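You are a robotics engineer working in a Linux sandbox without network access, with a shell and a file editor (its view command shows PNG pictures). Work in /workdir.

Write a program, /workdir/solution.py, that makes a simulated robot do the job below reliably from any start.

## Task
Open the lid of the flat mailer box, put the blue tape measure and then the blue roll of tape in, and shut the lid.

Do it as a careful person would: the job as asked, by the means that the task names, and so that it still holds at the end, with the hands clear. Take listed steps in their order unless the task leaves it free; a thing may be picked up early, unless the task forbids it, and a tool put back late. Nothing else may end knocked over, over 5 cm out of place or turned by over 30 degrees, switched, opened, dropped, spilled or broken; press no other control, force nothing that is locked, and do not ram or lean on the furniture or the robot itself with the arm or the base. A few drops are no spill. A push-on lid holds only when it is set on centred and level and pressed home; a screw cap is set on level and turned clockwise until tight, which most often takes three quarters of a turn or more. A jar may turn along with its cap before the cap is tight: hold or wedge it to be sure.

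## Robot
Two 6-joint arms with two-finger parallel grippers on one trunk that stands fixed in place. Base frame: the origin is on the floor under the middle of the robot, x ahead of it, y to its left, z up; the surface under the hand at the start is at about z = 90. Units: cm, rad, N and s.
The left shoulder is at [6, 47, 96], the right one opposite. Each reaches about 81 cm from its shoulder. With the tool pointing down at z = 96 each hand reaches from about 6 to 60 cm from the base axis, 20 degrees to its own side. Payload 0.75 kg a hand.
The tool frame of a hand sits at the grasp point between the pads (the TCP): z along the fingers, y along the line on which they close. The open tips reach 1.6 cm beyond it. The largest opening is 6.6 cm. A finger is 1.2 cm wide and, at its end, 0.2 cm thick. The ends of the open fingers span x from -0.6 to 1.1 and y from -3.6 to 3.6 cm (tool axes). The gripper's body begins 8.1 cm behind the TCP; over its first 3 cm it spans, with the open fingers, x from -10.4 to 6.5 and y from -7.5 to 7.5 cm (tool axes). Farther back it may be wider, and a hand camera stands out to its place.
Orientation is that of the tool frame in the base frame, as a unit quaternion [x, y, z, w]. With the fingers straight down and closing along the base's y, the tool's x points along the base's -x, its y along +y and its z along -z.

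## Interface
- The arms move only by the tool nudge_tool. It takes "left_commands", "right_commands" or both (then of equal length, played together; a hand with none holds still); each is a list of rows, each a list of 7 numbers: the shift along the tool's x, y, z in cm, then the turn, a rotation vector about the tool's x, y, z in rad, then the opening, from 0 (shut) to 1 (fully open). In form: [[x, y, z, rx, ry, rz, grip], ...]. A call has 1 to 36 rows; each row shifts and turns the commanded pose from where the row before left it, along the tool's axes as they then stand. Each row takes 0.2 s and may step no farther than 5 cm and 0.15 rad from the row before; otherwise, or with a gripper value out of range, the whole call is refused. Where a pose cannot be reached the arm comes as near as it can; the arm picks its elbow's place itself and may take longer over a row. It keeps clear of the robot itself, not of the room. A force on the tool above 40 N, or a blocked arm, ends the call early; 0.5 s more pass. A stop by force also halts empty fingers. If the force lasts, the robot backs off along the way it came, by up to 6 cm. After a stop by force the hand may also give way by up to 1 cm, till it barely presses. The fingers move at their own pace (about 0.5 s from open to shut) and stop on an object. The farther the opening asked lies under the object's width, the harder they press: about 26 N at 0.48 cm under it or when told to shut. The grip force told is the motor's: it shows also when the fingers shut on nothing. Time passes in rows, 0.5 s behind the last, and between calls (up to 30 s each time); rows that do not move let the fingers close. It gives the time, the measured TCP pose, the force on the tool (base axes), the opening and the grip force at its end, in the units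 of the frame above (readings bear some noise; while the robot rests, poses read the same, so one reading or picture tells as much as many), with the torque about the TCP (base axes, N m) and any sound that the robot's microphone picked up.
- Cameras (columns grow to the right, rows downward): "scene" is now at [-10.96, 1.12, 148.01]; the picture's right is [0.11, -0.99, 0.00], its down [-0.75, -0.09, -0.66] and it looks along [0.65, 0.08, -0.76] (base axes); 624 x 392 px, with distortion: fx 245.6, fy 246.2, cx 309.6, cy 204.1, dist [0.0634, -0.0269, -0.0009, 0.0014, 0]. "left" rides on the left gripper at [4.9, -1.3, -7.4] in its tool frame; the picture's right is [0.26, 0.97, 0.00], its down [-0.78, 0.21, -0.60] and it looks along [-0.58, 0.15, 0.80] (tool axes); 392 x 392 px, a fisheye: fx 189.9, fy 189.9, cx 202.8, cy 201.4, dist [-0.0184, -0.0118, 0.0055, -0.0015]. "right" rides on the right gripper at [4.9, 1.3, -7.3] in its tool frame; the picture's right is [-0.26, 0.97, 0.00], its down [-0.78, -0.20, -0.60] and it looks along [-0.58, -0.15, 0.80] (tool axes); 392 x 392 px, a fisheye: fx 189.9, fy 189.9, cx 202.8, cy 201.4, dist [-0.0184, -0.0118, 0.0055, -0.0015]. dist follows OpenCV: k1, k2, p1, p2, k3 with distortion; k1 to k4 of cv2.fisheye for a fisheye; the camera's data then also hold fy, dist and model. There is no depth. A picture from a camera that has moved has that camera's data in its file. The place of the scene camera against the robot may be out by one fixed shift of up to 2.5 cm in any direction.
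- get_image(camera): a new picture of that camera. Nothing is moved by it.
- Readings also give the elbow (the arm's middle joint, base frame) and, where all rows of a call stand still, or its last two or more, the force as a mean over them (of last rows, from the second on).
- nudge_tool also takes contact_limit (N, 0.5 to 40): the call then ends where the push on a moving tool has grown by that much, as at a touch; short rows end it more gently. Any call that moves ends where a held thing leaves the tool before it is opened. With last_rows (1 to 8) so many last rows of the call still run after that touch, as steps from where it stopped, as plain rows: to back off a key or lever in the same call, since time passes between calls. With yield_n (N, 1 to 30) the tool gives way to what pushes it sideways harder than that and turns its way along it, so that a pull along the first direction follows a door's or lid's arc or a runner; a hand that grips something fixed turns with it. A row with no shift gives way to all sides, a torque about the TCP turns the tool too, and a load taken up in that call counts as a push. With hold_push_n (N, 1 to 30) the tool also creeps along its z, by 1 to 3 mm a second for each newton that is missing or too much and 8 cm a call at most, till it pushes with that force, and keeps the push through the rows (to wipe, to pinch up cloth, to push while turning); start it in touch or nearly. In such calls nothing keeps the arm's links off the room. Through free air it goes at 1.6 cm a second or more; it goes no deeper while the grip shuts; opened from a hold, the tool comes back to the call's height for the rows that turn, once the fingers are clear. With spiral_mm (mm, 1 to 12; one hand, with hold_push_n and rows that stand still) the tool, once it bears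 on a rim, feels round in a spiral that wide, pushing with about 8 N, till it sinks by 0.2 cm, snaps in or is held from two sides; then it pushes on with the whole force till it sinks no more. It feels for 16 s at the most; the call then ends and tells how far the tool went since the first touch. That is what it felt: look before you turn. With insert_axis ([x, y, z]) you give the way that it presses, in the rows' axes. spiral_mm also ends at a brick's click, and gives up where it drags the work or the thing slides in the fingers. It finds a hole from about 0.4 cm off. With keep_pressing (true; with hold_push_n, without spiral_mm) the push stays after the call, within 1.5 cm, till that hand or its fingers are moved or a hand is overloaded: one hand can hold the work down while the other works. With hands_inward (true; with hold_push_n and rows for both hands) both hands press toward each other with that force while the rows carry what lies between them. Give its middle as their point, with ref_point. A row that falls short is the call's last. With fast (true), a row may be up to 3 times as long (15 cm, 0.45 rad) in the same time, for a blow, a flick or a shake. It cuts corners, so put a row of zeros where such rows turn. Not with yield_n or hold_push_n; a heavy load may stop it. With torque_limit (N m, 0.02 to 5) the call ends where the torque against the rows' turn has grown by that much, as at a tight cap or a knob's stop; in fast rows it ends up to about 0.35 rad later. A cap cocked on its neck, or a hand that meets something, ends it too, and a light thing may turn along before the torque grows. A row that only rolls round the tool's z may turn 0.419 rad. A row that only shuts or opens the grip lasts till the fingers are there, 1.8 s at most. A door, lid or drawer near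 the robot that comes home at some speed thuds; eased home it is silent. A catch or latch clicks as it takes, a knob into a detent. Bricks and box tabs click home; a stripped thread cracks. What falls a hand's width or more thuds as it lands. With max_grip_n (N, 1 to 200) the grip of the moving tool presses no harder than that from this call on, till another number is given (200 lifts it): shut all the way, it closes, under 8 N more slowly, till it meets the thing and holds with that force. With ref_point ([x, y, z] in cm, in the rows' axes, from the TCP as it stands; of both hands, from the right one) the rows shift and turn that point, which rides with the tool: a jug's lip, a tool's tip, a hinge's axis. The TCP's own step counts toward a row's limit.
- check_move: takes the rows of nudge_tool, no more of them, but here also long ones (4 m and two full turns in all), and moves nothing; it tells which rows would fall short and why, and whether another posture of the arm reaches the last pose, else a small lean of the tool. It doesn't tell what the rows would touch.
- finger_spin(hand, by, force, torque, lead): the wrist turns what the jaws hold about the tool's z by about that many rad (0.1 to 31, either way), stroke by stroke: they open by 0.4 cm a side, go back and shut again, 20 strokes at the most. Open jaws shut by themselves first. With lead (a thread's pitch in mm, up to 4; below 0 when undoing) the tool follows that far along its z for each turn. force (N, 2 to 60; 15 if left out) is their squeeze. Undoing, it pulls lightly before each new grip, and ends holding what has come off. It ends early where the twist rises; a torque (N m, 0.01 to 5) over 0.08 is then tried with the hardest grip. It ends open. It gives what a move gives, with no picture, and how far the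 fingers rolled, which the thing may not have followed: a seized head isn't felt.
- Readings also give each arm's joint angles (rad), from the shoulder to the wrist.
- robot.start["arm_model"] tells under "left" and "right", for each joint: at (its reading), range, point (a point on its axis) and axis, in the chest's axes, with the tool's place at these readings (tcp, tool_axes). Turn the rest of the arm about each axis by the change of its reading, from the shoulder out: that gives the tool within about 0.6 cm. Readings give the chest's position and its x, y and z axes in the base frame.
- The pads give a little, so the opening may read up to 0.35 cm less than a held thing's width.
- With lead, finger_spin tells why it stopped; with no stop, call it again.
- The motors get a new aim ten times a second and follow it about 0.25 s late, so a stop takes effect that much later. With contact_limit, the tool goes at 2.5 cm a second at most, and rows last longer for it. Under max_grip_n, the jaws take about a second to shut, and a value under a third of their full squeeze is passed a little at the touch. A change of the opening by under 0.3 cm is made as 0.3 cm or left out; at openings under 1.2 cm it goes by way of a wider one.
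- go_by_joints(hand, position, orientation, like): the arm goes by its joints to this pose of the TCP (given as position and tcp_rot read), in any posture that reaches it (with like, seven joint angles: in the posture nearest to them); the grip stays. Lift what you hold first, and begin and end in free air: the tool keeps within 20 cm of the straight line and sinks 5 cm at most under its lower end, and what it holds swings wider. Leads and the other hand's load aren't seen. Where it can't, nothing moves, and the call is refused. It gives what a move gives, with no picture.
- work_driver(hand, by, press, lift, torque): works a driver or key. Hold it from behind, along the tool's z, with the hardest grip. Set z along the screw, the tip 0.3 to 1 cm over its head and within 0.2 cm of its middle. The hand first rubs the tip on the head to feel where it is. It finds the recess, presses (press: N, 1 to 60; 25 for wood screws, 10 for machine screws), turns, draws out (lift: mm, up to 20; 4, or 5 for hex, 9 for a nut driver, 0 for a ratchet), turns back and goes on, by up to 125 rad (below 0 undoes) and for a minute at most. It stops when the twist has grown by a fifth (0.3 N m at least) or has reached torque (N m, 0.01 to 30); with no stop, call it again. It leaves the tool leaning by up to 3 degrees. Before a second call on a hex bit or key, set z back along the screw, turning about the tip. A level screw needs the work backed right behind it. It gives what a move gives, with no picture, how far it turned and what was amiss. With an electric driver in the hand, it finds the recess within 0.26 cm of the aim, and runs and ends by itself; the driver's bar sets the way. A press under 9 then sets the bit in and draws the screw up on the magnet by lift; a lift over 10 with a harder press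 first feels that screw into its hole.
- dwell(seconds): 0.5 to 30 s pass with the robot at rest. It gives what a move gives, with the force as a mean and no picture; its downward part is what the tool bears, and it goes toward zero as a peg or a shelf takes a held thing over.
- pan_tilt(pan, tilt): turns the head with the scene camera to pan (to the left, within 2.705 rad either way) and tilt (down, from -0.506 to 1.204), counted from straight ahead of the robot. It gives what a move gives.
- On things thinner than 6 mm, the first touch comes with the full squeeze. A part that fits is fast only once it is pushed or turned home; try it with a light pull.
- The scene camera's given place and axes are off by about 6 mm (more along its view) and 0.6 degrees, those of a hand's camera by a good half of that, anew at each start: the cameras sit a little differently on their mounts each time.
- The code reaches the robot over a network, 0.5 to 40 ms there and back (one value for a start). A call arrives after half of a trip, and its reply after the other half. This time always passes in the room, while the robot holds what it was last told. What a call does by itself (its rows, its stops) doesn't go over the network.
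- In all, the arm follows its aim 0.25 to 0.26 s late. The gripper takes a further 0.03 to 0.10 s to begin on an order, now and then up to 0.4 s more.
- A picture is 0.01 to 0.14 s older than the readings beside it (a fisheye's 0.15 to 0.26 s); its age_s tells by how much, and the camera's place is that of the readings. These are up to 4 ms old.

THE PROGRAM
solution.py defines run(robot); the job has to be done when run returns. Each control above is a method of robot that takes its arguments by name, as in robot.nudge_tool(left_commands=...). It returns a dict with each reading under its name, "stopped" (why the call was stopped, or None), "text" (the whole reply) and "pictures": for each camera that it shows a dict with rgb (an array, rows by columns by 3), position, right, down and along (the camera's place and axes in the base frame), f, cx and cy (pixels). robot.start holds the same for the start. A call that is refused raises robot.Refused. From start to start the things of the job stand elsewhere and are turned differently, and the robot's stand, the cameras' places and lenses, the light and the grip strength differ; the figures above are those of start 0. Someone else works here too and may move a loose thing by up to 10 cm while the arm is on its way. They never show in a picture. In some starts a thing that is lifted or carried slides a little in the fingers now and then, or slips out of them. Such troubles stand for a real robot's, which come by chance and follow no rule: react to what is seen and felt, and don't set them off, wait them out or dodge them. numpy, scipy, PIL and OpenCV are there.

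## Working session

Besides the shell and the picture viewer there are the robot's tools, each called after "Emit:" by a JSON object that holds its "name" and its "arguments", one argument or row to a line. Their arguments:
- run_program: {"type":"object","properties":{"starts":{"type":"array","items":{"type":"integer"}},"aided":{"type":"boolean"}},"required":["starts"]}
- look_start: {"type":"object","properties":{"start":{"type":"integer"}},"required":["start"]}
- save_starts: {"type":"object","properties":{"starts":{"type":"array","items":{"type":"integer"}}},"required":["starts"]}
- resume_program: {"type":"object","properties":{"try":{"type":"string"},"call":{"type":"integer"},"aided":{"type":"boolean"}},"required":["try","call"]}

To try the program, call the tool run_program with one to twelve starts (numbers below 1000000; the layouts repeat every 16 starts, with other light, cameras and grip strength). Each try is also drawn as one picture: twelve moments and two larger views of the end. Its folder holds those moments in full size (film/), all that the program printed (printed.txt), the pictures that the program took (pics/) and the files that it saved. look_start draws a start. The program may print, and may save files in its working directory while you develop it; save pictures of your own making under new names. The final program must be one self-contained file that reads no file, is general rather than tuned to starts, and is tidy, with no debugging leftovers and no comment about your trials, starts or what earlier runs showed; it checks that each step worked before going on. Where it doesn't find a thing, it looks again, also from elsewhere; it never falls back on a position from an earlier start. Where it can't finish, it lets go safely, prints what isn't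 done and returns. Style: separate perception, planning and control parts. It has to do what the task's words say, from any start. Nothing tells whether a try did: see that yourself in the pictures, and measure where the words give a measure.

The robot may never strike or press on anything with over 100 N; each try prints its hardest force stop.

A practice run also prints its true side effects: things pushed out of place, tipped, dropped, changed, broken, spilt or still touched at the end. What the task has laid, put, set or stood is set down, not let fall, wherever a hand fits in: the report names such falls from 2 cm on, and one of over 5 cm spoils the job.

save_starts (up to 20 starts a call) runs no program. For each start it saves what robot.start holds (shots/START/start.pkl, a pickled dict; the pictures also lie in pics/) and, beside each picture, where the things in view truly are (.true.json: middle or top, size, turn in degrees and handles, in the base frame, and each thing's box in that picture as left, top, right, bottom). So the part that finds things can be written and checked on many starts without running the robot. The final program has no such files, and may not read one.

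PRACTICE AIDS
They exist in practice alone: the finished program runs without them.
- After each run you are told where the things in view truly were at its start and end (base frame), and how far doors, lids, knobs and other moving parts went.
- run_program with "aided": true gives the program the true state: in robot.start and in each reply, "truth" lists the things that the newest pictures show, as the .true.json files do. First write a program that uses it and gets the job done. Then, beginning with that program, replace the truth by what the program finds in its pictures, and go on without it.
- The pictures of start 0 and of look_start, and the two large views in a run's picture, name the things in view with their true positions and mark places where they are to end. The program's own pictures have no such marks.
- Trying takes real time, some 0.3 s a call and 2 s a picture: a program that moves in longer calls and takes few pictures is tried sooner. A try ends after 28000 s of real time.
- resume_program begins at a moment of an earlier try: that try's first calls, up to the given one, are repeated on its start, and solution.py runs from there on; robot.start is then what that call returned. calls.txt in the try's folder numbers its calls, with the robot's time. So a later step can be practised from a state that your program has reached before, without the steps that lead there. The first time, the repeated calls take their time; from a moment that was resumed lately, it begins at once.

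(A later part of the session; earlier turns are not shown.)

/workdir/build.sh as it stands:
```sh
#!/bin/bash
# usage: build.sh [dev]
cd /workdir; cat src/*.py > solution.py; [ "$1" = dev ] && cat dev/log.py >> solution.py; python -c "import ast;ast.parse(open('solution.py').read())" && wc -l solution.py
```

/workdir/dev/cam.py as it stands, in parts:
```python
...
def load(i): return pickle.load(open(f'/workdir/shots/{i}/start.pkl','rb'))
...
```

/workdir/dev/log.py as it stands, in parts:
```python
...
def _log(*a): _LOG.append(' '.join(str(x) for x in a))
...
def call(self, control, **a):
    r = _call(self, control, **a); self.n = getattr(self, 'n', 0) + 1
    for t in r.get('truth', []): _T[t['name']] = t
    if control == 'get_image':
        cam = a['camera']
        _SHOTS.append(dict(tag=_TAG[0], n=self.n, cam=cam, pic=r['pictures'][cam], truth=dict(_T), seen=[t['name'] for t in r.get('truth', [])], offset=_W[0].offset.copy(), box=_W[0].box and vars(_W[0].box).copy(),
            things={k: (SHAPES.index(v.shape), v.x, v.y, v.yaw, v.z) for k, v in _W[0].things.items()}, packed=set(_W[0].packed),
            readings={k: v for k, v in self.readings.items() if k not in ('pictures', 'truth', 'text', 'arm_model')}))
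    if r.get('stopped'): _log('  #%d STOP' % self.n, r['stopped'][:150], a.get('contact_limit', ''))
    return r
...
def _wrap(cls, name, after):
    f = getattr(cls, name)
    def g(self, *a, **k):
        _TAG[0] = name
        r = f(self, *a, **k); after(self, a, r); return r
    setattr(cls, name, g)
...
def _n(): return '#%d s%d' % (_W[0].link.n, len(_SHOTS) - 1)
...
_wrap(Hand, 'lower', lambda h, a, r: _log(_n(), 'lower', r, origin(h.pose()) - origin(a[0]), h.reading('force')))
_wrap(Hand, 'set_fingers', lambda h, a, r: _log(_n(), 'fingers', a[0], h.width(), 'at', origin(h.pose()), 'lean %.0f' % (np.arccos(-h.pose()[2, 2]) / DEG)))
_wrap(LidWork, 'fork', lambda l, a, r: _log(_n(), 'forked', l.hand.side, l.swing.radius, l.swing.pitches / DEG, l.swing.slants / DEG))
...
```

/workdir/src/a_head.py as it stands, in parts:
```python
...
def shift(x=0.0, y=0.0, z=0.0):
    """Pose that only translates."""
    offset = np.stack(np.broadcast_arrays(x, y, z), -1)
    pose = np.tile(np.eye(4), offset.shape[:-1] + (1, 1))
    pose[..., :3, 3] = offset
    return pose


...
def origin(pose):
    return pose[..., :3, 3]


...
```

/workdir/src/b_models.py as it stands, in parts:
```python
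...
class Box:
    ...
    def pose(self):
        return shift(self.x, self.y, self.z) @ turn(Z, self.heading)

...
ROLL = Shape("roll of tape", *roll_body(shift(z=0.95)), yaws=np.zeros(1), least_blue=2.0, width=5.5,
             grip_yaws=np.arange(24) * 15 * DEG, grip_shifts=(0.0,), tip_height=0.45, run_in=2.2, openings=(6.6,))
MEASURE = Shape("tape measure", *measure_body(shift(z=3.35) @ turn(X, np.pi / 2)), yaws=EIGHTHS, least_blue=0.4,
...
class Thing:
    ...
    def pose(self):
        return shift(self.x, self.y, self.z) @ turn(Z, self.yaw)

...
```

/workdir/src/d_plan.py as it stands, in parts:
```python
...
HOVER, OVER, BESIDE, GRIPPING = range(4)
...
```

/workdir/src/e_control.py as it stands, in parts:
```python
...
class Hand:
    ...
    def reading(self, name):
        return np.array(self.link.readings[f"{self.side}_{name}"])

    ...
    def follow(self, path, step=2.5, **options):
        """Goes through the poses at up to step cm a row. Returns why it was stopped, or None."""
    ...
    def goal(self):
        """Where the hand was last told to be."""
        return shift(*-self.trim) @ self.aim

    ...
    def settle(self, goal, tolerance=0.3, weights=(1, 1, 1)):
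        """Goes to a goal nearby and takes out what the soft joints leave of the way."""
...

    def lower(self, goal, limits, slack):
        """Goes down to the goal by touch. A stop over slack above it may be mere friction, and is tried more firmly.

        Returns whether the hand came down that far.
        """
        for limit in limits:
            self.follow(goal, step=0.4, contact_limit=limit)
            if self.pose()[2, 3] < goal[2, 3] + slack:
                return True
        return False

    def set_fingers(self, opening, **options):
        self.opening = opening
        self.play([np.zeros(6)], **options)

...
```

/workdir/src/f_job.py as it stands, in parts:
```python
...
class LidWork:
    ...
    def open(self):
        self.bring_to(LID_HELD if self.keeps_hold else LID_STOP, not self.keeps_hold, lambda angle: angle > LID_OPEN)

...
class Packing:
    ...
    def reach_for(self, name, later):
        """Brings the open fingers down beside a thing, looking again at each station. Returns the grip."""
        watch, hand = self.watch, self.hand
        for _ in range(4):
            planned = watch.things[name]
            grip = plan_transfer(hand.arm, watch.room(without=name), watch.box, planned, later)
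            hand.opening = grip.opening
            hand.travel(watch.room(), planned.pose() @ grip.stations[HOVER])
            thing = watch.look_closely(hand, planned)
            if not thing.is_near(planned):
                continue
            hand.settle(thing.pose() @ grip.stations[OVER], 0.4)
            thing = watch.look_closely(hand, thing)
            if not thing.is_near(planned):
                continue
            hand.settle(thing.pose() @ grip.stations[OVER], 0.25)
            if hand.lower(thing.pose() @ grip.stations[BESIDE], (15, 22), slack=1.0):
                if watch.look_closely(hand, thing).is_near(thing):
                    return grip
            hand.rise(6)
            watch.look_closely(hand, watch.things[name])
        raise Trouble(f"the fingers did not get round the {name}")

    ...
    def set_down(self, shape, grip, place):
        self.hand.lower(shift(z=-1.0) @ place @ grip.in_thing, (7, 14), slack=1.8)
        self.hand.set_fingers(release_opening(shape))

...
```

```bash
cd /workdir; cat runs/006_start0/log.txt; echo; cat runs/006_start1/log.txt
```

```text
#2 s0 find_box [ 40.3  -5.4 178.3   0. ] err [-0.3  0.   0.3  0. ] offset [ 0.   0.  -0.3]
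#3 s1 survey tape [ 39.1  37.9  90.  -31. ] err [-0.   0.1  0.  -8. ] roll [34.4 22.3 90.   0. ] err [-0.3  0.2  0.   0. ]
#5 s2 calibrate True [ 40.4  -5.7 178.3   0. ] err [-0.2 -0.3  0.3  0. ] offset [ 0.1 -0.3 -0.3]
#7 s3 box [ 40.4  -5.7 178.2   0. ] err [-0.2 -0.3  0.2  0. ]
#8 s4 survey tape [ 39.1  37.6  90.  -27.9] err [ 0.  -0.2  0.  -4.9] roll [34.5 21.9 90.   0. ] err [-0.2 -0.2  0.   0. ]
#9 s5 box [ 40.4  -5.7 178.    0. ] err [-0.2 -0.3  0.   0. ]
#11 s6 box [ 40.4  -5.7 178.1   0. ] err [-0.2 -0.3  0.1  0. ]
#13 s6 forked right 23 [ 13.2   6.   -1.2  -1.2  -1.2  -1.2  -1.2  -1.2  -8.4 -15.6] [0. 0. 0. 0. 0. 0. 0. 0. 0. 0.]
#15 s7 box [ 40.2  -5.7 178.6  22.6] err [-0.4 -0.3  0.6  0.8]
#17 s8 box [ 40.2  -5.6 178.1  50.6] err [-0.4 -0.2  0.1  0.8]
#19 s9 box [ 40.3  -5.6 177.7  75.3] err [-0.3 -0.2 -0.3 -0.2]
#21 s10 box [ 40.2  -5.6 177.7 101.9] err [-0.4 -0.2 -0.3  1.9]
#22 s11 box [ 40.2  -5.6 177.6 102.2] err [-0.4 -0.2 -0.4  2.1]
#23 s12 box [ 40.2  -5.6 177.6 102. ] err [-0.4 -0.2 -0.4  1.9]
#24 s13 survey tape [ 39.2  37.6  90.  -30. ] err [ 0.1 -0.2  0.  -7. ] roll [34.5 21.9 90.   0. ] err [-0.2 -0.2  0.   0. ]
#27 s14 close tape [ 39.2  37.8  90.4 -22.9] err [ 0.1 -0.   0.4  0.1] hand [ 37.7  38.6 104.5]
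#31 s15 close tape [ 38.7  37.8  90.6 -22. ] err [-0.4 -0.   0.6  1. ] hand [ 38.9  37.8 100.2]
#37 s15 lower False [0.1 0.1 1.3] [ 0.6 -0.7  7.7]
#40 s16 close tape [ 39.1  37.6  90.5 -22.5] err [-0.  -0.2  0.5  0.5] hand [ 38.4  37.9 101.7]
#43 s17 close tape [ 39.2  37.6  90.5 -21.7] err [ 0.1 -0.2  0.5  1.3] hand [ 37.3  38.3 104. ]
#47 s18 close tape [ 38.9  37.7  90.7 -22.6] err [-0.2 -0.1  0.7  0.4] hand [ 39.   37.7 100.3]
#53 s18 lower False [0.1 0.  1.1] [ 0.4 -1.6  8.1]
#56 s19 close tape [ 39.1  37.6  90.6 -22.2] err [-0.  -0.2  0.6  0.8] hand [ 38.8  37.7 101.5]
#59 s20 close tape [ 39.3  37.5  90.4 -21.8] err [ 0.2 -0.3  0.4  1.2] hand [ 37.4  38.3 104.3]
#63 s21 close tape [ 38.9  37.6  90.7 -22.7] err [-0.2 -0.2  0.7  0.3] hand [ 39.1  37.6 100.3]
#69 s21 lower False [ 0.1 -0.1  1.4] [ 0.8 -1.3  7.9]
#72 s22 close tape [ 39.1  37.6  90.6 -21.6] err [ 0.  -0.2  0.6  1.4] hand [ 38.6  37.8 101.5]
#75 s23 close tape [ 39.3  37.5  90.4 -22.7] err [ 0.2 -0.3  0.4  0.3] hand [ 37.1  38.4 104. ]
#78 s24 close tape [ 39.1  37.6  90.6 -21.4] err [-0.  -0.2  0.6  1.6] hand [ 38.9  37.6 100.5]
#80 s24 lower True [-0.2  0.1  0.4] [ 0.1 -1.7  7.2]
#82 s25 close tape [ 38.8  37.7  90.5 -21.3] err [-0.3 -0.1  0.5  1.7] hand [38.7 37.8 96. ]
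#84 s25 fingers 0 3.16 at [38.4 37.9 95.5] lean 28
#85 s26 box [ 40.2  -5.7 177.6 103.5] err [-0.4 -0.3 -0.4  2.4]
  #91 STOP stopped in row 3 (left hand): the force on the tool changed by as much as was asked; the commanded pose now lies on the row's line, as far along as th 7
  #92 STOP stopped in row 5 (left hand): the force on the tool changed by as much as was asked; the commanded pose now lies on the row's line, as far along as th 14
#92 s26 lower False [ 0.1 -0.1  3. ] [-14.3  16.2  -7.9]
#93 s26 fingers 5.25 5.27 at [46.4  3.4 97.7] lean 28
#96 s27 close tape [ 47.4   2.7  90.4 -36. ] err [-0.2 -0.7  0.   1. ] hand [ 46.5   3.5 108.2]
#98 s28 box [ 40.2  -5.7 177.5 103.6] err [-0.4 -0.3 -0.5  2.3]
#99 s29 survey roll [34.5 21.9 90.   0. ] err [-0.2 -0.2  0.   0. ]
#102 s30 close roll [34.7 21.9 90.3  0. ] err [-0.  -0.2  0.3  0. ] hand [ 33.7  24.8 101. ]
#106 s31 close roll [42.2 24.8 90.1  0. ] err [-0.  -0.   0.1  0. ] hand [34.2 24.  95.3]
#109 s32 close roll [42.1 24.5 90.2  0. ] err [-0.1 -0.3  0.2  0. ] hand [ 39.6  26.3 100.7]
#113 s33 close roll [41.9 24.6 90.3  0. ] err [-0.3 -0.2  0.3  0. ] hand [40.4 25.5 95.4]
#119 s33 lower True [ 0.1 -0.1  1. ] [ 1. -1.  8.]
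#121 s34 close roll [41.8 24.6 90.3  0. ] err [-0.4 -0.2  0.3  0. ] hand [40.1 25.6 93.5]
#124 s34 fingers 0 5.27 at [41.9 24.7 92.5] lean 10
#125 s35 box [ 40.2  -5.7 177.7 102.9] err [-0.4 -0.3 -0.3  1.6]
  #129 STOP stopped in row 9 (left hand): the force on the tool changed by as much as was asked; the commanded pose now lies on the row's line, as far along as th 7
#129 s35 lower True [0.3 0.  1.3] [ 0.3 -0.4 -0.9]
#130 s35 fingers 6.6 6.56 at [37.4  4.5 92.9] lean 10
#133 s36 close roll [ 38.    4.   90.6 -13.7] err [-0.4 -0.6  0.2  0. ] hand [ 37.6   4.4 102.7]
#134 s36 fingers 6.6 6.56 at [ 37.6   4.4 102.8] lean 10
#137 s37 box [ 40.2  -5.6 177.8  88.5] err [-0.4 -0.2 -0.2 -0.3]
#139 s38 box [ 40.2  -5.6 178.6  53. ] err [-0.4 -0.2  0.6  6.2]
#141 s39 box [ 40.1  -5.7 178.4  21.2] err [-0.5 -0.3  0.4  1. ]
#143 s40 box [ 40.4  -5.9 178.8   0. ] err [-0.2 -0.5  0.8  0. ]
#145 s41 box [ 40.4  -5.8 178.2   0. ] err [-0.2 -0.4  0.2  0. ]
cpu 112

#2 s0 find_box [43.3 -3.2 -2.5  0. ] err [0.5 1.3 0.5 0. ] offset [ 0.  0. -0.]
#3 s1 survey roll [44.2 33.4 90.   0. ] err [0.3 1.7 0.  0. ] tape [ 34.3  33.4  90.  -66.3] err [ 0.4  1.7  0.  -1.3]
#5 s2 calibrate True [42.7 -4.7 -2.5  0. ] err [-0.1 -0.2  0.5  0. ] offset [-0.7 -1.5 -0. ]
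#7 s3 box [42.7 -4.7 -2.6  0. ] err [-0.1 -0.2  0.4  0. ]
#8 s4 survey roll [43.6 31.9 90.   0. ] err [-0.3  0.2  0.   0. ] tape [ 33.6  31.9  90.  -67. ] err [-0.3  0.2  0.  -2. ]
#10 s5 box [42.7 -4.7 -2.7  0. ] err [-0.1 -0.2  0.3  0. ]
#13 s6 box [42.7 -4.7 -2.7  0. ] err [-0.1 -0.2  0.3  0. ]
#16 s6 forked left 20.5 [27.6 20.4 20.4 13.2  6.  -1.2 -1.2 -1.2 -1.2 -1.2 -1.2 -1.2 -1.2] [20. 20. 10. 10. 10. 10. 10. 10. 10. 10. 10. 20. 20.]
#18 s7 box [42.7 -4.8 -2.6 23.8] err [-0.1 -0.1  0.4  2.7]
#20 s8 box [42.6 -4.9 -2.  52.1] err [-0.  -0.2  1.   0.5]
#22 s9 box [42.5 -4.9 -2.2 85.5] err [-0.1 -0.2  0.8  0.1]
#24 s10 box [ 42.5  -5.1  -2.6 118.8] err [-0.1 -0.4  0.4 -2.3]
#26 s11 box [ 42.2  -5.1  -2.5 150. ] err [-0.4 -0.4  0.5  0. ]
#28 s12 box [ 42.2  -5.1  -2.5 150. ] err [-0.4 -0.4  0.5  0. ]
#30 s13 box [ 42.1  -5.   -2.8 149.6] err [-0.5 -0.3  0.2 -0.4]
#31 s14 survey roll [43.6 31.9 90.   0. ] err [-0.3  0.2  0.   0. ] tape [ 33.6  31.9  90.  -66.4] err [-0.3  0.2  0.  -1.4]
#34 s15 close tape [ 34.1  30.9  90.  -60.1] err [ 0.2 -0.8  0.   4.9] hand [ 33.   33.8 104.5]
#38 s16 close tape [ 34.   31.   90.1 -60.2] err [ 0.1 -0.7  0.1  4.8] hand [34.  31.1 99.9]
#40 s16 lower True [0.1 0.1 0.1] [2.3 1.2 7.5]
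#42 s17 close tape [ 34.1  31.4  90.2 -57.7] err [ 0.2 -0.3  0.2  7.3] hand [34.  31.4 95.2]
#47 s17 fingers 0 3.22 at [33.7 31.6 94.9] lean 27
#48 s18 box [ 42.   -5.1  -2.7 149.4] err [-0.6 -0.4  0.3 -0.6]
  #54 STOP stopped in row 3 (left hand): the force on the tool changed by as much as was asked; the commanded pose now lies on the row's line, as far along as th 7
  #55 STOP stopped in row 7 (left hand): the force on the tool changed by as much as was asked; the commanded pose now lies on the row's line, as far along as th 14
#55 s18 lower True [ 0.  -0.5  0.8] [-1.9  2.5 -2.1]
#56 s18 fingers 5.25 5.29 at [37.2 -4.3 95.2] lean 28
#59 s19 close tape [ 37.3  -4.8  90.2 -71. ] err [-0.1 -0.4 -0.2  8. ] hand [ 37.1  -4.2 104.8]
#61 s20 box [ 42.   -5.1  -2.8 149.3] err [-0.6 -0.4  0.2 -0.7]
#62 s21 survey roll [43.6 31.9 90.   0. ] err [-0.3  0.2  0.   0. ]
#65 s22 close roll [44.2 31.4 90.   0. ] err [ 0.3 -0.3  0.   0. ] hand [ 41.8  35.1 100.6]
#69 s23 close roll [44.1 31.4 90.   0. ] err [ 0.2 -0.3  0.   0. ] hand [43.  33.5 95.3]
#71 s23 lower True [ 0.1 -0.1 -0. ] [3.1 0.5 6.3]
#73 s24 close roll [44.2 31.4 90.   0. ] err [ 0.3 -0.3 -0.   0. ] hand [43.1 33.4 92.3]
#77 s24 fingers 0 5.29 at [44.2 31.4 92.3] lean 20
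#78 s25 box [ 42.   -5.1  -2.7 149.4] err [-0.6 -0.4  0.3 -0.6]
#82 s25 lower True [ 0.1 -0.   1. ] [ 4.  -4.3  6.1]
#83 s25 fingers 6.6 6.59 at [45.7  4.8 92.5] lean 21
#86 s26 close roll [45.1  4.9 90.5 13.3] err [ 0.  -0.4  0.1  0. ] hand [ 45.7   4.8 100.7]
#87 s26 fingers 6.6 6.59 at [ 45.7   4.8 100.7] lean 19
#89 s27 box [ 42.2  -5.1  -2.7 150. ] err [-0.4 -0.4  0.3  0. ]
#91 s28 box [ 42.1  -5.1  -2.8 149.6] err [-0.5 -0.4  0.2 -0.4]
#93 s28 forked left 18 [-1.2 -1.2 -1.2 -1.2 -1.2 -1.2 -1.2 -1.2  6.  13.2 20.4 20.4 27.6] [20. 10. 10. 10. 10. 10. 10. 10. 10. 10. 10. 10. 10.]
#95 s29 box [ 42.1  -5.1  -2.6 129.2] err [-0.5 -0.4  0.4 -0.5]
#97 s30 box [42.5 -4.9 -2.7 99.6] err [-0.1 -0.2  0.3  0.4]
#99 s31 box [42.6 -4.9 -2.4 66.2] err [-0.  -0.2  0.6  2.9]
#101 s32 box [42.5 -4.8 -2.2 24. ] err [-0.1 -0.1  0.8  2. ]
#103 s33 box [42.6 -4.8 -2.5  0. ] err [-0.  -0.1  0.5  0. ]
#105 s34 box [42.5 -4.9 -2.3  0. ] err [-0.1 -0.2  0.7  0. ]
cpu 65
```

View /workdir/runs/006_start0/film.png

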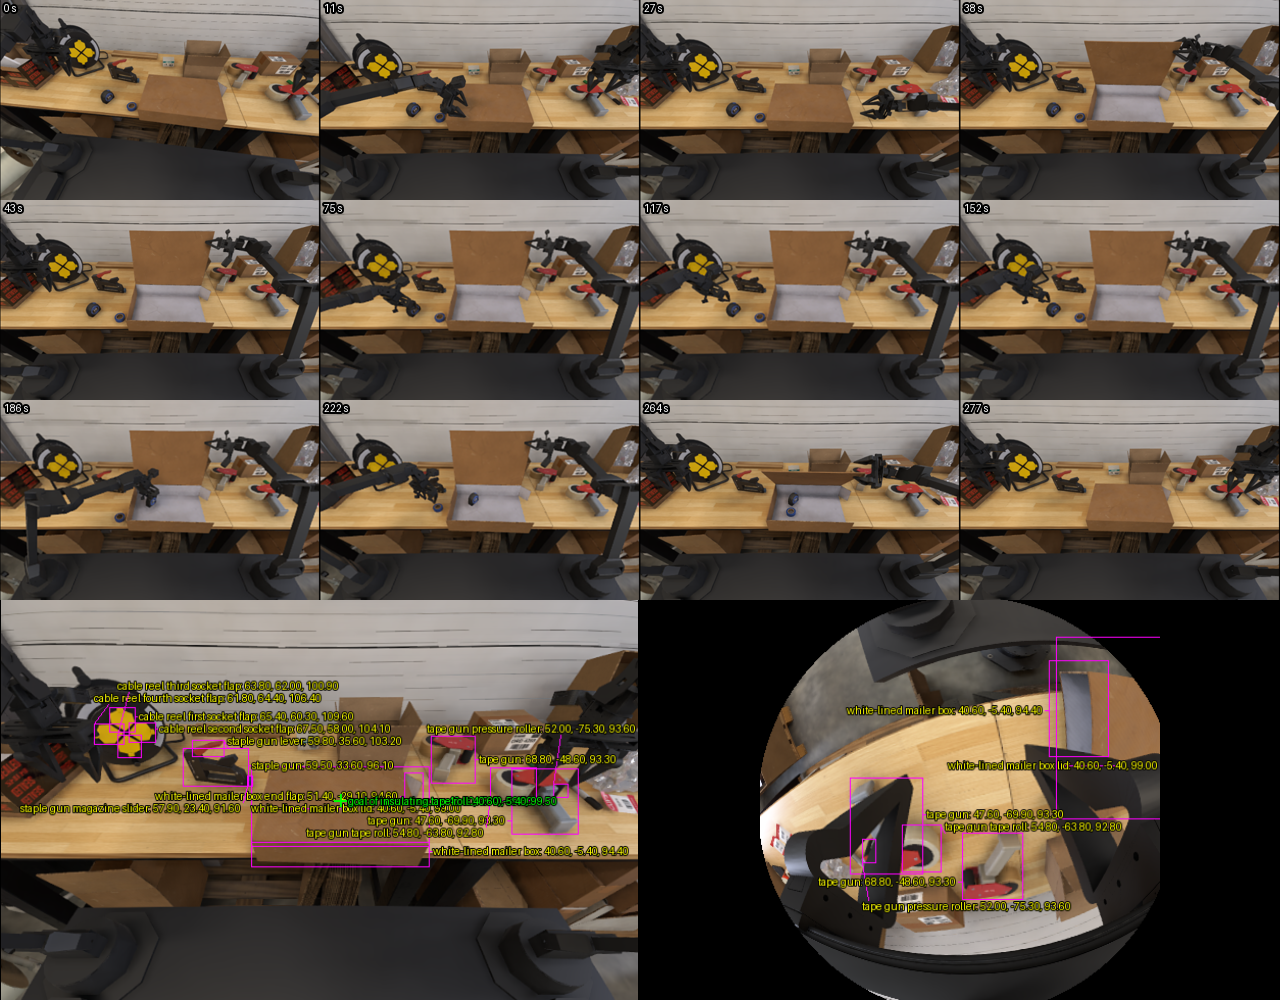

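```bash
cd /workdir && ls runs/006_start0 && sed -n 86,95p runs/006_start0/calls.txt | cut -c1-400; python - <<'EOF'
import pickle
d=pickle.load(open('runs/006_start0/shots.pkl','rb'))
print(d['start']['text'][:1500])
EOF
du -sh runs/006_start0 runs; df -h /workdir | tail -1
```

```text
calls.txt
film
film.png
log.txt
pics
printed.txt
shots.pkl
solution.py
86 177.8 s nudge_tool
87 185.7 s nudge_tool
88 186.4 s nudge_tool
89 187.2 s nudge_tool
90 187.9 s nudge_tool
91 189.1 s nudge_tool
92 190.7 s nudge_tool
93 191.7 s nudge_tool
94 194.1 s nudge_tool
95 195.1 s dwell
clock: 0.0
left_position: [30.04, 46.98, 115.8]
left_tcp_rot: [0.0, 1.0, 0.0, -0.003]
left_force: [-0.8, -0.7, 0.3]
left_torque: [-0.04, -0.04, 0.01]
left_width: 6.6
left_grasp_force: 0.1
left_joint angles: [0.002, -0.335, 0.0, 1.585, 0.0, 1.901, 0.002]
left_elbow: [1.7, 46.99, 126.29]
right_position: [30.07, -47.01, 115.86]
right_tcp_rot: [-0.001, 1.0, -0.001, -0.003]
right_force: [0.2, 0.1, 0.6]
right_torque: [-0.04, 0.04, 0.02]
right_width: 6.6
right_grasp_force: 0.1
right_joint angles: [0.0, -0.337, 0.0, 1.583, -0.002, 1.901, -0.003]
right_elbow: [1.71, -47.01, 126.29]
chest position: [0.01, 0.0, 95.99]
chest axes: [[1.0, 0.0, 0.0], [0.0, 1.0, 0.0], [0.0, 0.0, 1.0]]
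head pan, tilt: [0.115, 0.857]
43M	runs/006_start0
262M	runs
/dev/vda        252G  1.7G   80G   3% /
```

```bash
cd /workdir && python - <<'EOF'
p='src/e_control.py'; s=open(p).read()
old=s[s.index('    def lower('):s.index('    def set_fingers(')]
new='''    def lower(self, goal):
        """Goes down till it meets something, and returns whether it got to the goal. A first stop may be mere friction."""
        return any(self.follow(goal, step=0.4, contact_limit=limit) is None for limit in (15, 22))

    def touch_down(self, goal):
        """Lowers a held thing till the hand no longer follows; in the force reading, friction hides so light a touch."""
        self.follow(shift(z=0.9) @ goal, step=0.4)
        for rise in (0.2, -0.5, -1.2, -1.9):
            height = self.pose()[2, 3]
            if self.follow(shift(z=rise) @ goal, step=0.4) or height - self.pose()[2, 3] < 0.25:
                return

'''
s=s.replace(old,new); open(p,'w').write(s)
p='src/f_job.py'; s=open(p).read()
s=s.replace('''            if hand.lower(thing.pose() @ grip.stations[BESIDE], (15, 22), slack=1.0):
''','''            if hand.lower(thing.pose() @ grip.stations[BESIDE]):
                hand.settle(thing.pose() @ grip.stations[BESIDE], 0.4)
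''')
s=s.replace("self.hand.lower(shift(z=-1.0) @ place @ grip.in_thing, (7, 14), slack=1.8)","self.hand.touch_down(place @ grip.in_thing)")
open(p,'w').write(s)
p='src/b_models.py'; s=open(p).read()
s=s.replace("tip_height=0.45","tip_height=0.3"); open(p,'w').write(s)
p='dev/log.py'; s=open(p).read()
s=s.replace("_wrap(Hand, 'set_fingers'","_wrap(Hand, 'touch_down', lambda h, a, r: _log(_n(), 'touch_down', origin(h.pose()) - origin(a[0]), 'aim', origin(h.goal()) - origin(a[0]), h.reading('force')))\n_wrap(Hand, 'set_fingers'")
s=s.replace("r['stopped'][:150]","r['stopped'][:330]")
open(p,'w').write(s)
EOF
./build.sh dev
cat > dev/sum.py <<'EOF'
"""Compact view of run logs: worst box errors, and all other lines."""
import sys,glob,re,numpy as np
full='-f' in sys.argv
for d in sorted(sum([glob.glob(f'/workdir/runs/{a}*') for a in sys.argv[1:] if a!='-f'],[])):
    print('==',d.split('/')[-1]); errs=[]; lids=[]
    try: L=open(d+'/log.txt').read().split('\n')
    except FileNotFoundError: continue
    for l in L:
        m=re.match(r'#\d+ s\d+ box \[(.*?)\](?: err \[(.*)\])?',l)
        if m:
            lids.append(int(float(m[1].split()[3])))
            if m[2]: errs.append([float(x) for x in m[2].split()])
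        elif full or re.search('STOP|calib|touch_down|fingers 0|round|lower False|cpu',l): print(re.sub(r'\s+',' ',l))
        elif 'close' in l:
            m=re.search(r'err \[(.*?)\]',l)
            if m:
                e=np.abs([float(x) for x in m[1].split()])
                if e[:3].max()>0.85 or e[3]>9: print('BIG',re.sub(r'\s+',' ',l))
    print('lids',*lids, '| worst box err',np.abs(errs).max(0) if errs else '')
EOF
```

```text
1526 solution.py
```

Emit:
{"name": "run_program", "arguments": {
  "starts": [2,3,8,12],
  "aided": true
}}

```text
start 2: the program ran to its end; ended at 63 s after 26 calls; force stops 0; side effects: none; picture: runs/007_start2/film.png
truly, at the start (base frame, cm): white-lined mailer box lid middle [41.1, -12.3, 99.0], turned to -0.0 degrees (shut 0.0, open 150.0); tape measure middle [45.4, 20.0, 93.3], turned -146.0 degrees; white-lined mailer box middle [41.1, -12.3, 94.4], turned 85.0 degrees; insulating tape roll middle [32.8, 19.5, 90.9], turned -123.0 degrees; cable reel fourth socket flap middle [61.8, 59.4, 106.4], turned to 0.0 degrees (shut 0.0, open 95.0); staple gun lever middle [59.8, 30.6, 103.2], turned to -0.0 degrees (shut 0.0, open 22.0); cable reel first socket flap middle [65.4, 55.3, 109.6], turned to 0.0 degrees (shut 0.0, open 95.0); cable reel third socket flap middle [63.8, 57.0, 100.9], turned to -0.0 degrees (shut 0.0, open 95.0); tape gun middle [47.6, -74.9, 93.3], turned -86.0 degrees; cable reel second socket flap middle [67.5, 53.0, 104.1], turned to -0.0 degrees (shut 0.0, open 95.0); staple gun middle [59.5, 28.6, 96.1], turned -99.0 degrees; tape gun tape roll middle [54.8, -68.8, 92.8], turned to 0.1 degrees (shut 0.0, open 360.0); white-lined mailer box end flap middle [31.5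, 11.9, 94.6], turned to 43.0 degrees (shut 0.0, open 120.0); order box long front flap middle [65.4, -25.0, 104.6], turned to 108.0 degrees (shut 0.0, open 190.0); cable reel drum middle [70.4, 61.3, 105.2], turned to 0.0 degrees (shut 0.0, open 360.0); tape gun middle [68.8, -53.6, 93.3], turned -112.0 degrees
truly, at the end (base frame, cm): white-lined mailer box lid middle [27.5, -11.6, 113.4], turned to 83.8 degrees (shut 0.0, open 150.0); tape measure middle [45.4, 20.0, 93.3], turned -146.0 degrees; white-lined mailer box middle [40.4, -12.3, 94.4], turned 87.0 degrees; insulating tape roll middle [32.8, 19.5, 90.9], turned -123.0 degrees; marker cap middle [47.8, -91.0, 91.0], turned -84.0 degrees; cable reel fourth socket flap middle [61.8, 59.4, 106.4], turned to 0.0 degrees (shut 0.0, open 95.0); tape gun middle [47.6, -74.9, 93.3], turned -86.0 degrees; staple gun lever middle [59.8, 30.6, 103.2], turned to -0.0 degrees (shut 0.0, open 22.0); cable reel first socket flap middle [65.4, 55.3, 109.6], turned to 0.0 degrees (shut 0.0, open 95.0); tape gun pressure roller middle [52.0, -80.3, 93.6], turned to -0.0 degrees (shut 0.0, open 360.0); cable reel third socket flap middle [63.8, 57.0, 100.9], turned to -0.0 degrees (shut 0.0, open 95.0); cable reel second socket flap middle [67.5, 53.0, 104.1], turned to -0.0 degrees (shut 0.0, open 95.0); staple gun middle [59.5, 28.6, 96.1], turned -99.0 degrees; marker pen middle [53.2, -90.4, 90.8], turned -84.0 degrees; white-lined mailer box end flap middle [30.1, 11.6, 94.6], turned to 43.0 degrees (shut 0.0, open 120.0); sachet middle [41.4, -116.4, 90.8]
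truly, parts that move: white-lined mailer box lid turns from 0 (shut) to 150 (open) degrees: -0 at the start, -0 to 83.8 on the way, 83.8 at the end; cable reel fourth socket flap turns from 0 (shut) to 95 (open) degrees: 0 at the start, 0 to 0 on the way, 0 at the end; staple gun lever turns from 0 (shut) to 22 (open) degrees: -0 at the start, -0 to -0 on the way, -0 at the end; cable reel first socket flap turns from 0 (shut) to 95 (open) degrees: 0 at the start, 0 to 0 on the way, 0 at the end; cable reel third socket flap turns from 0 (shut) to 95 (open) degrees: -0 at the start, -0 to -0 on the way, -0 at the end; cable reel second socket flap turns from 0 (shut) to 95 (open) degrees: -0 at the start, -0 to -0 on the way, -0 at the end; tape gun tape roll turns from 0 (shut) to 360 (open) degrees: 0.1 at the start, 0.1 to 0.1 on the way, 0.1 at the end; white-lined mailer box end flap turns from 0 (shut) to 120 (open) degrees: 43 at the start, 43 to 43 on the way, 43 at the end
Trying the lid again: the lid did not come along.
Trying the lid again: the lid is out of reach.
Trying the lid again: the lid is out of reach.
Stopped, as the lid does not stay where it is put. Not done: open the lid, put the tape measure in, put the roll of tape in, shut the lid.

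start 3: the program ran to its end; ended at 334 s after 206 calls; force stops 3, the hardest at 40 N; side effects: none; picture: runs/007_start3/film.png
truly, at the start (base frame, cm): white-lined mailer box lid middle [38.9, -14.7, 99.0], turned to -0.0 degrees (shut 0.0, open 150.0); tape measure middle [46.0, 38.2, 93.3], turned -10.0 degrees; white-lined mailer box middle [38.9, -14.7, 94.4], turned -93.0 degrees; insulating tape roll middle [32.0, 34.9, 90.9], turned 153.0 degrees; white-lined mailer box end flap middle [49.1, -38.6, 94.6], turned to 43.0 degrees (shut 0.0, open 120.0); staple gun lever middle [54.8, 35.6, 103.2], turned to -0.0 degrees (shut 0.0, open 22.0); cable reel fourth socket flap middle [56.8, 64.4, 106.4], turned to 0.0 degrees (shut 0.0, open 95.0); tape gun middle [42.6, -69.9, 93.3], turned -86.0 degrees; cable reel first socket flap middle [60.4, 60.3, 109.6], turned to 0.0 degrees (shut 0.0, open 95.0); staple gun middle [54.5, 33.6, 96.1], turned -99.0 degrees; tape gun tape roll middle [49.8, -63.8, 92.8], turned to 0.1 degrees (shut 0.0, open 360.0); cable reel third socket flap middle [58.8, 62.0, 100.9], turned to -0.0 degrees (shut 0.0, open 95.0); cable reel second socket flap middle [62.5, 58.0, 104.1], turned to -0.0 degrees (shut 0.0, open 95.0); tape gun pressure roller middle [47.0, -75.3, 93.6], turned to -0.0 degrees (shut 0.0, open 360.0); tape gun middle [63.8, -48.6, 93.3], turned -112.0 degrees; staple gun magazine slider middle [52.9, 23.4, 91.6], slid to 0.0 (shut 0.0, open 9.0)
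truly, at the end (base frame, cm): white-lined mailer box lid middle [39.0, -14.7, 99.0], turned to -0.0 degrees (shut 0.0, open 150.0); tape measure middle [45.0, -4.5, 93.7], turned -38.0 degrees; white-lined mailer box middle [39.0, -14.7, 94.4], turned -93.0 degrees; insulating tape roll middle [35.5, -3.9, 91.3], turned 131.0 degrees; staple gun lever middle [54.8, 35.6, 103.2], turned to -0.0 degrees (shut 0.0, open 22.0); white-lined mailer box end flap middle [49.3, -38.6, 94.6], turned to 43.0 degrees (shut 0.0, open 120.0); cable reel fourth socket flap middle [56.8, 64.4, 106.4], turned to 0.0 degrees (shut 0.0, open 95.0); cable reel first socket flap middle [60.4, 60.3, 109.6], turned to 0.0 degrees (shut 0.0, open 95.0); tape gun middle [42.6, -69.9, 93.3], turned -86.0 degrees; staple gun middle [54.5, 33.6, 96.1], turned -99.0 degrees; tape gun tape roll middle [49.8, -63.8, 92.8], turned to 0.1 degrees (shut 0.0, open 360.0); cable reel third socket flap middle [58.8, 62.0, 100.9], turned to -0.0 degrees (shut 0.0, open 95.0); cable reel second socket flap middle [62.5, 58.0, 104.1], turned to -0.0 degrees (shut 0.0, open 95.0); tape gun pressure roller middle [47.0, -75.3, 93.6], turned to -0.0 degrees (shut 0.0, open 360.0); tape gun middle [63.8, -48.6, 93.3], turned -112.0 degrees; staple gun magazine slider middle [52.9, 23.4, 91.6], slid to 0.0 (shut 0.0, open 9.0)
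truly, parts that move: white-lined mailer box lid turns from 0 (shut) to 150 (open) degrees: -0 at the start, -0 to 100.2 on the way, -0 at the end; white-lined mailer box end flap turns from 0 (shut) to 120 (open) degrees: 43 at the start, 43 to 43 on the way, 43 at the end; staple gun lever turns from 0 (shut) to 22 (open) degrees: -0 at the start, -0 to -0 on the way, -0 at the end; cable reel fourth socket flap turns from 0 (shut) to 95 (open) degrees: 0 at the start, 0 to 0 on the way, 0 at the end; cable reel first socket flap turns from 0 (shut) to 95 (open) degrees: 0 at the start, 0 to 0 on the way, 0 at the end; tape gun tape roll turns from 0 (shut) to 360 (open) degrees: 0.1 at the start, 0.1 to 0.1 on the way, 0.1 at the end; cable reel third socket flap turns from 0 (shut) to 95 (open) degrees: -0 at the start, -0 to -0 on the way, -0 at the end; cable reel second socket flap turns from 0 (shut) to 95 (open) degrees: -0 at the start, -0 to -0 on the way, -0 at the end
Trying the roll of tape again: the left hand was stopped: stopped in row 2 (left hand): the force on the tool passed its limit at 40 N (the readings are from after the stop); the commanded pose is now the measured one.
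Trying the roll of tape again: the left hand was stopped: stopped in row 2 (left hand): the force on the tool passed its limit at 40 N (the readings are from after the stop); the commanded pose is now the measured one.
Trying the roll of tape again: the left hand was stopped: stopped in row 2 (left hand): the force on the tool passed its limit at 40 N (the readings are from after the stop); the commanded pose is now the measured one.
Done: both things are in the box, and its lid is shut.

start 8: the program ran to its end; ended at 314 s after 195 calls; force stops 6, the hardest at 40 N; side effects: mailer was pushed out of place; tape measure was let fall 4 cm into its place; picture: runs/007_start8/film.png
truly, at the start (base frame, cm): white-lined mailer box lid middle [44.0, -18.3, 99.0], turned to -0.0 degrees (shut 0.0, open 150.0); tape measure middle [39.1, 36.6, 93.3], turned -33.0 degrees; white-lined mailer box middle [44.0, -18.3, 94.4], turned -90.0 degrees; insulating tape roll middle [32.6, 18.1, 90.9], turned 61.0 degrees; white-lined mailer box end flap middle [55.6, -41.5, 94.6], turned to 43.0 degrees (shut 0.0, open 120.0); cable reel fourth socket flap middle [61.8, 54.4, 106.4], turned to 0.0 degrees (shut 0.0, open 95.0); cable reel first socket flap middle [65.4, 50.3, 109.6], turned to 0.0 degrees (shut 0.0, open 95.0); cable reel third socket flap middle [63.8, 52.0, 100.9], turned to -0.0 degrees (shut 0.0, open 95.0); staple gun lever middle [59.8, 25.6, 103.2], turned to -0.0 degrees (shut 0.0, open 22.0); cable reel second socket flap middle [67.5, 48.0, 104.1], turned to -0.0 degrees (shut 0.0, open 95.0); order box long front flap middle [65.4, -30.0, 104.6], turned to 108.0 degrees (shut 0.0, open 190.0); staple gun middle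 [59.5, 23.6, 96.1], turned -99.0 degrees; cable reel drum middle [70.4, 56.3, 105.2], turned to 0.0 degrees (shut 0.0, open 360.0); tape gun middle [47.6, -79.9, 93.3], turned -86.0 degrees; tape gun tape roll middle [54.8, -73.8, 92.8], turned to 0.1 degrees (shut 0.0, open 360.0)
truly, at the end (base frame, cm): white-lined mailer box lid middle [43.4, -24.6, 99.0], turned to -0.0 degrees (shut 0.0, open 150.0); white-lined mailer box middle [43.4, -24.6, 94.4], turned -83.0 degrees; insulating tape roll middle [32.6, 18.1, 90.9], turned 61.0 degrees; cable reel fourth socket flap middle [61.8, 54.4, 106.4], turned to 0.0 degrees (shut 0.0, open 95.0); white-lined mailer box end flap middle [57.5, -46.1, 94.6], turned to 37.2 degrees (shut 0.0, open 120.0); cable reel first socket flap middle [65.4, 50.3, 109.6], turned to 0.0 degrees (shut 0.0, open 95.0); cable reel third socket flap middle [63.8, 52.0, 100.9], turned to -0.0 degrees (shut 0.0, open 95.0); staple gun lever middle [59.8, 25.6, 103.2], turned to -0.0 degrees (shut 0.0, open 22.0); cable reel second socket flap middle [67.5, 48.0, 104.1], turned to -0.0 degrees (shut 0.0, open 95.0); order box long front flap middle [65.5, -30.0, 104.6], turned to 107.4 degrees (shut 0.0, open 190.0); tape gun middle [47.6, -79.9, 93.3], turned -86.0 degrees; staple gun middle [59.5, 23.6, 96.1], turned -99.0 degrees; tape gun tape roll middle [54.8, -73.8, 92.8], turned to 0.1 degrees (shut 0.0, open 360.0); cable reel drum middle [70.4, 56.3, 105.2], turned to 0.0 degrees (shut 0.0, open 360.0); tape gun middle [68.8, -58.6, 93.3], turned -112.0 degrees
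truly, parts that move: white-lined mailer box lid turns from 0 (shut) to 150 (open) degrees: -0 at the start, -0 to 112.3 on the way, -0 at the end; white-lined mailer box end flap turns from 0 (shut) to 120 (open) degrees: 43 at the start, 37.2 to 43 on the way, 37.2 at the end; cable reel fourth socket flap turns from 0 (shut) to 95 (open) degrees: 0 at the start, 0 to 0 on the way, 0 at the end; cable reel first socket flap turns from 0 (shut) to 95 (open) degrees: 0 at the start, 0 to 0 on the way, 0 at the end; cable reel third socket flap turns from 0 (shut) to 95 (open) degrees: -0 at the start, -0 to -0 on the way, -0 at the end; staple gun lever turns from 0 (shut) to 22 (open) degrees: -0 at the start, -0 to -0 on the way, -0 at the end; cable reel second socket flap turns from 0 (shut) to 95 (open) degrees: -0 at the start, -0 to -0 on the way, -0 at the end; order box long front flap turns from 0 (shut) to 190 (open) degrees: 108 at the start, 107.4 to 108 on the way, 107.4 at the end
Trying the roll of tape again: the left hand was stopped: stopped in row 2 (left hand): the force on the tool passed its limit at 40 N (the readings are from after the stop); the commanded pose is now the measured one.
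Trying the roll of tape again: the left hand was stopped: stopped in row 2 (left hand): the force on the tool passed its limit at 40 N (the readings are from after the stop); the commanded pose is now the measured one.
Trying the roll of tape again: the left hand was stopped: stopped in row 2 (left hand): the force on the tool passed its limit at 40 N (the readings are from after the stop); the commanded pose is now the measured one.
Trying the roll of tape again: the left hand was stopped: stopped in row 2 (left hand): the force on the tool passed its limit at 40 N (the readings are from after the stop); the commanded pose is now the measured one.
Trying the roll of tape again: the left hand was stopped: stopped in row 2 (left hand): the force on the tool passed its limit at 40 N (the readings are from after the stop); the commanded pose is now the measured one.
Trying the roll of tape again: the left hand was stopped: stopped in row 2 (left hand): the force on the tool passed its limit at 40 N (the readings are from after the stop); the commanded pose is now the measured one.
Stopped, as the roll of tape could not be put in. Not done: put the roll of tape in, shut the lid.

start 12: the program ran to its end; ended at 22 s after 8 calls; force stops 0; side effects: none; picture: runs/007_start12/film.png
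truly, at the start (base frame, cm): white-lined mailer box lid middle [37.7, -12.8, 99.0], turned to -0.0 degrees (shut 0.0, open 150.0); tape measure middle [27.1, 16.0, 93.3], turned -125.0 degrees; white-lined mailer box middle [37.7, -12.8, 94.4], turned 85.0 degrees; insulating tape roll middle [42.3, 15.4, 90.9], turned 114.0 degrees; cable reel fourth socket flap middle [56.8, 59.4, 106.4], turned to 0.0 degrees (shut 0.0, open 95.0); cable reel first socket flap middle [60.4, 55.3, 109.6], turned to 0.0 degrees (shut 0.0, open 95.0); staple gun lever middle [54.8, 30.6, 103.2], turned to -0.0 degrees (shut 0.0, open 22.0); cable reel third socket flap middle [58.8, 57.0, 100.9], turned to -0.0 degrees (shut 0.0, open 95.0); cable reel second socket flap middle [62.5, 53.0, 104.1], turned to -0.0 degrees (shut 0.0, open 95.0); staple gun middle [54.5, 28.6, 96.1], turned -99.0 degrees; tape gun middle [42.6, -74.9, 93.3], turned -86.0 degrees; tape gun tape roll middle [49.8, -68.8, 92.8], turned to 0.1 degrees (shut 0.0, open 360.0); order box long front flap middle [60.4, -25.0, 104.6], turned to 108.0 degrees (shut 0.0, open 190.0); cable reel drum middle [65.4, 61.3, 105.2], turned to 0.0 degrees (shut 0.0, open 360.0); tape gun middle [63.8, -53.6, 93.3], turned -112.0 degrees; white-lined mailer box end flap middle [28.3, 11.5, 94.6], turned to 43.0 degrees (shut 0.0, open 120.0)
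truly, at the end (base frame, cm): white-lined mailer box lid middle [37.7, -12.8, 99.0], turned to -0.0 degrees (shut 0.0, open 150.0); tape measure middle [27.1, 16.0, 93.3], turned -125.0 degrees; white-lined mailer box middle [37.7, -12.8, 94.4], turned 85.0 degrees; insulating tape roll middle [42.3, 15.4, 90.9], turned 114.0 degrees; cable reel fourth socket flap middle [56.8, 59.4, 106.4], turned to 0.0 degrees (shut 0.0, open 95.0); cable reel first socket flap middle [60.4, 55.3, 109.6], turned to 0.0 degrees (shut 0.0, open 95.0); staple gun lever middle [54.8, 30.6, 103.2], turned to -0.0 degrees (shut 0.0, open 22.0); cable reel third socket flap middle [58.8, 57.0, 100.9], turned to -0.0 degrees (shut 0.0, open 95.0); cable reel second socket flap middle [62.5, 53.0, 104.1], turned to -0.0 degrees (shut 0.0, open 95.0); staple gun middle [54.5, 28.6, 96.1], turned -99.0 degrees; tape gun middle [42.6, -74.9, 93.3], turned -86.0 degrees; tape gun tape roll middle [49.8, -68.8, 92.8], turned to 0.1 degrees (shut 0.0, open 360.0); order box long front flap middle [60.4, -25.0, 104.6], turned to 108.0 degrees (shut 0.0, open 190.0); cable reel drum middle [65.4, 61.3, 105.2], turned to 0.0 degrees (shut 0.0, open 360.0); tape gun middle [63.8, -53.6, 93.3], turned -112.0 degrees; white-lined mailer box end flap middle [28.3, 11.5, 94.6], turned to 43.0 degrees (shut 0.0, open 120.0)
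truly, parts that move: white-lined mailer box lid turns from 0 (shut) to 150 (open) degrees: -0 at the start, -0 to -0 on the way, -0 at the end; cable reel fourth socket flap turns from 0 (shut) to 95 (open) degrees: 0 at the start, 0 to 0 on the way, 0 at the end; cable reel first socket flap turns from 0 (shut) to 95 (open) degrees: 0 at the start, 0 to 0 on the way, 0 at the end; staple gun lever turns from 0 (shut) to 22 (open) degrees: -0 at the start, -0 to -0 on the way, -0 at the end; cable reel third socket flap turns from 0 (shut) to 95 (open) degrees: -0 at the start, -0 to -0 on the way, -0 at the end; cable reel second socket flap turns from 0 (shut) to 95 (open) degrees: -0 at the start, -0 to -0 on the way, -0 at the end; tape gun tape roll turns from 0 (shut) to 360 (open) degrees: 0.1 at the start, 0.1 to 0.1 on the way, 0.1 at the end; order box long front flap turns from 0 (shut) to 190 (open) degrees: 108 at the start, 108 to 108 on the way, 108 at the end
Stopped, as lost sight of the box. Not done: find the box, open the lid, put the tape measure in, put the roll of tape in, shut the lid.
```

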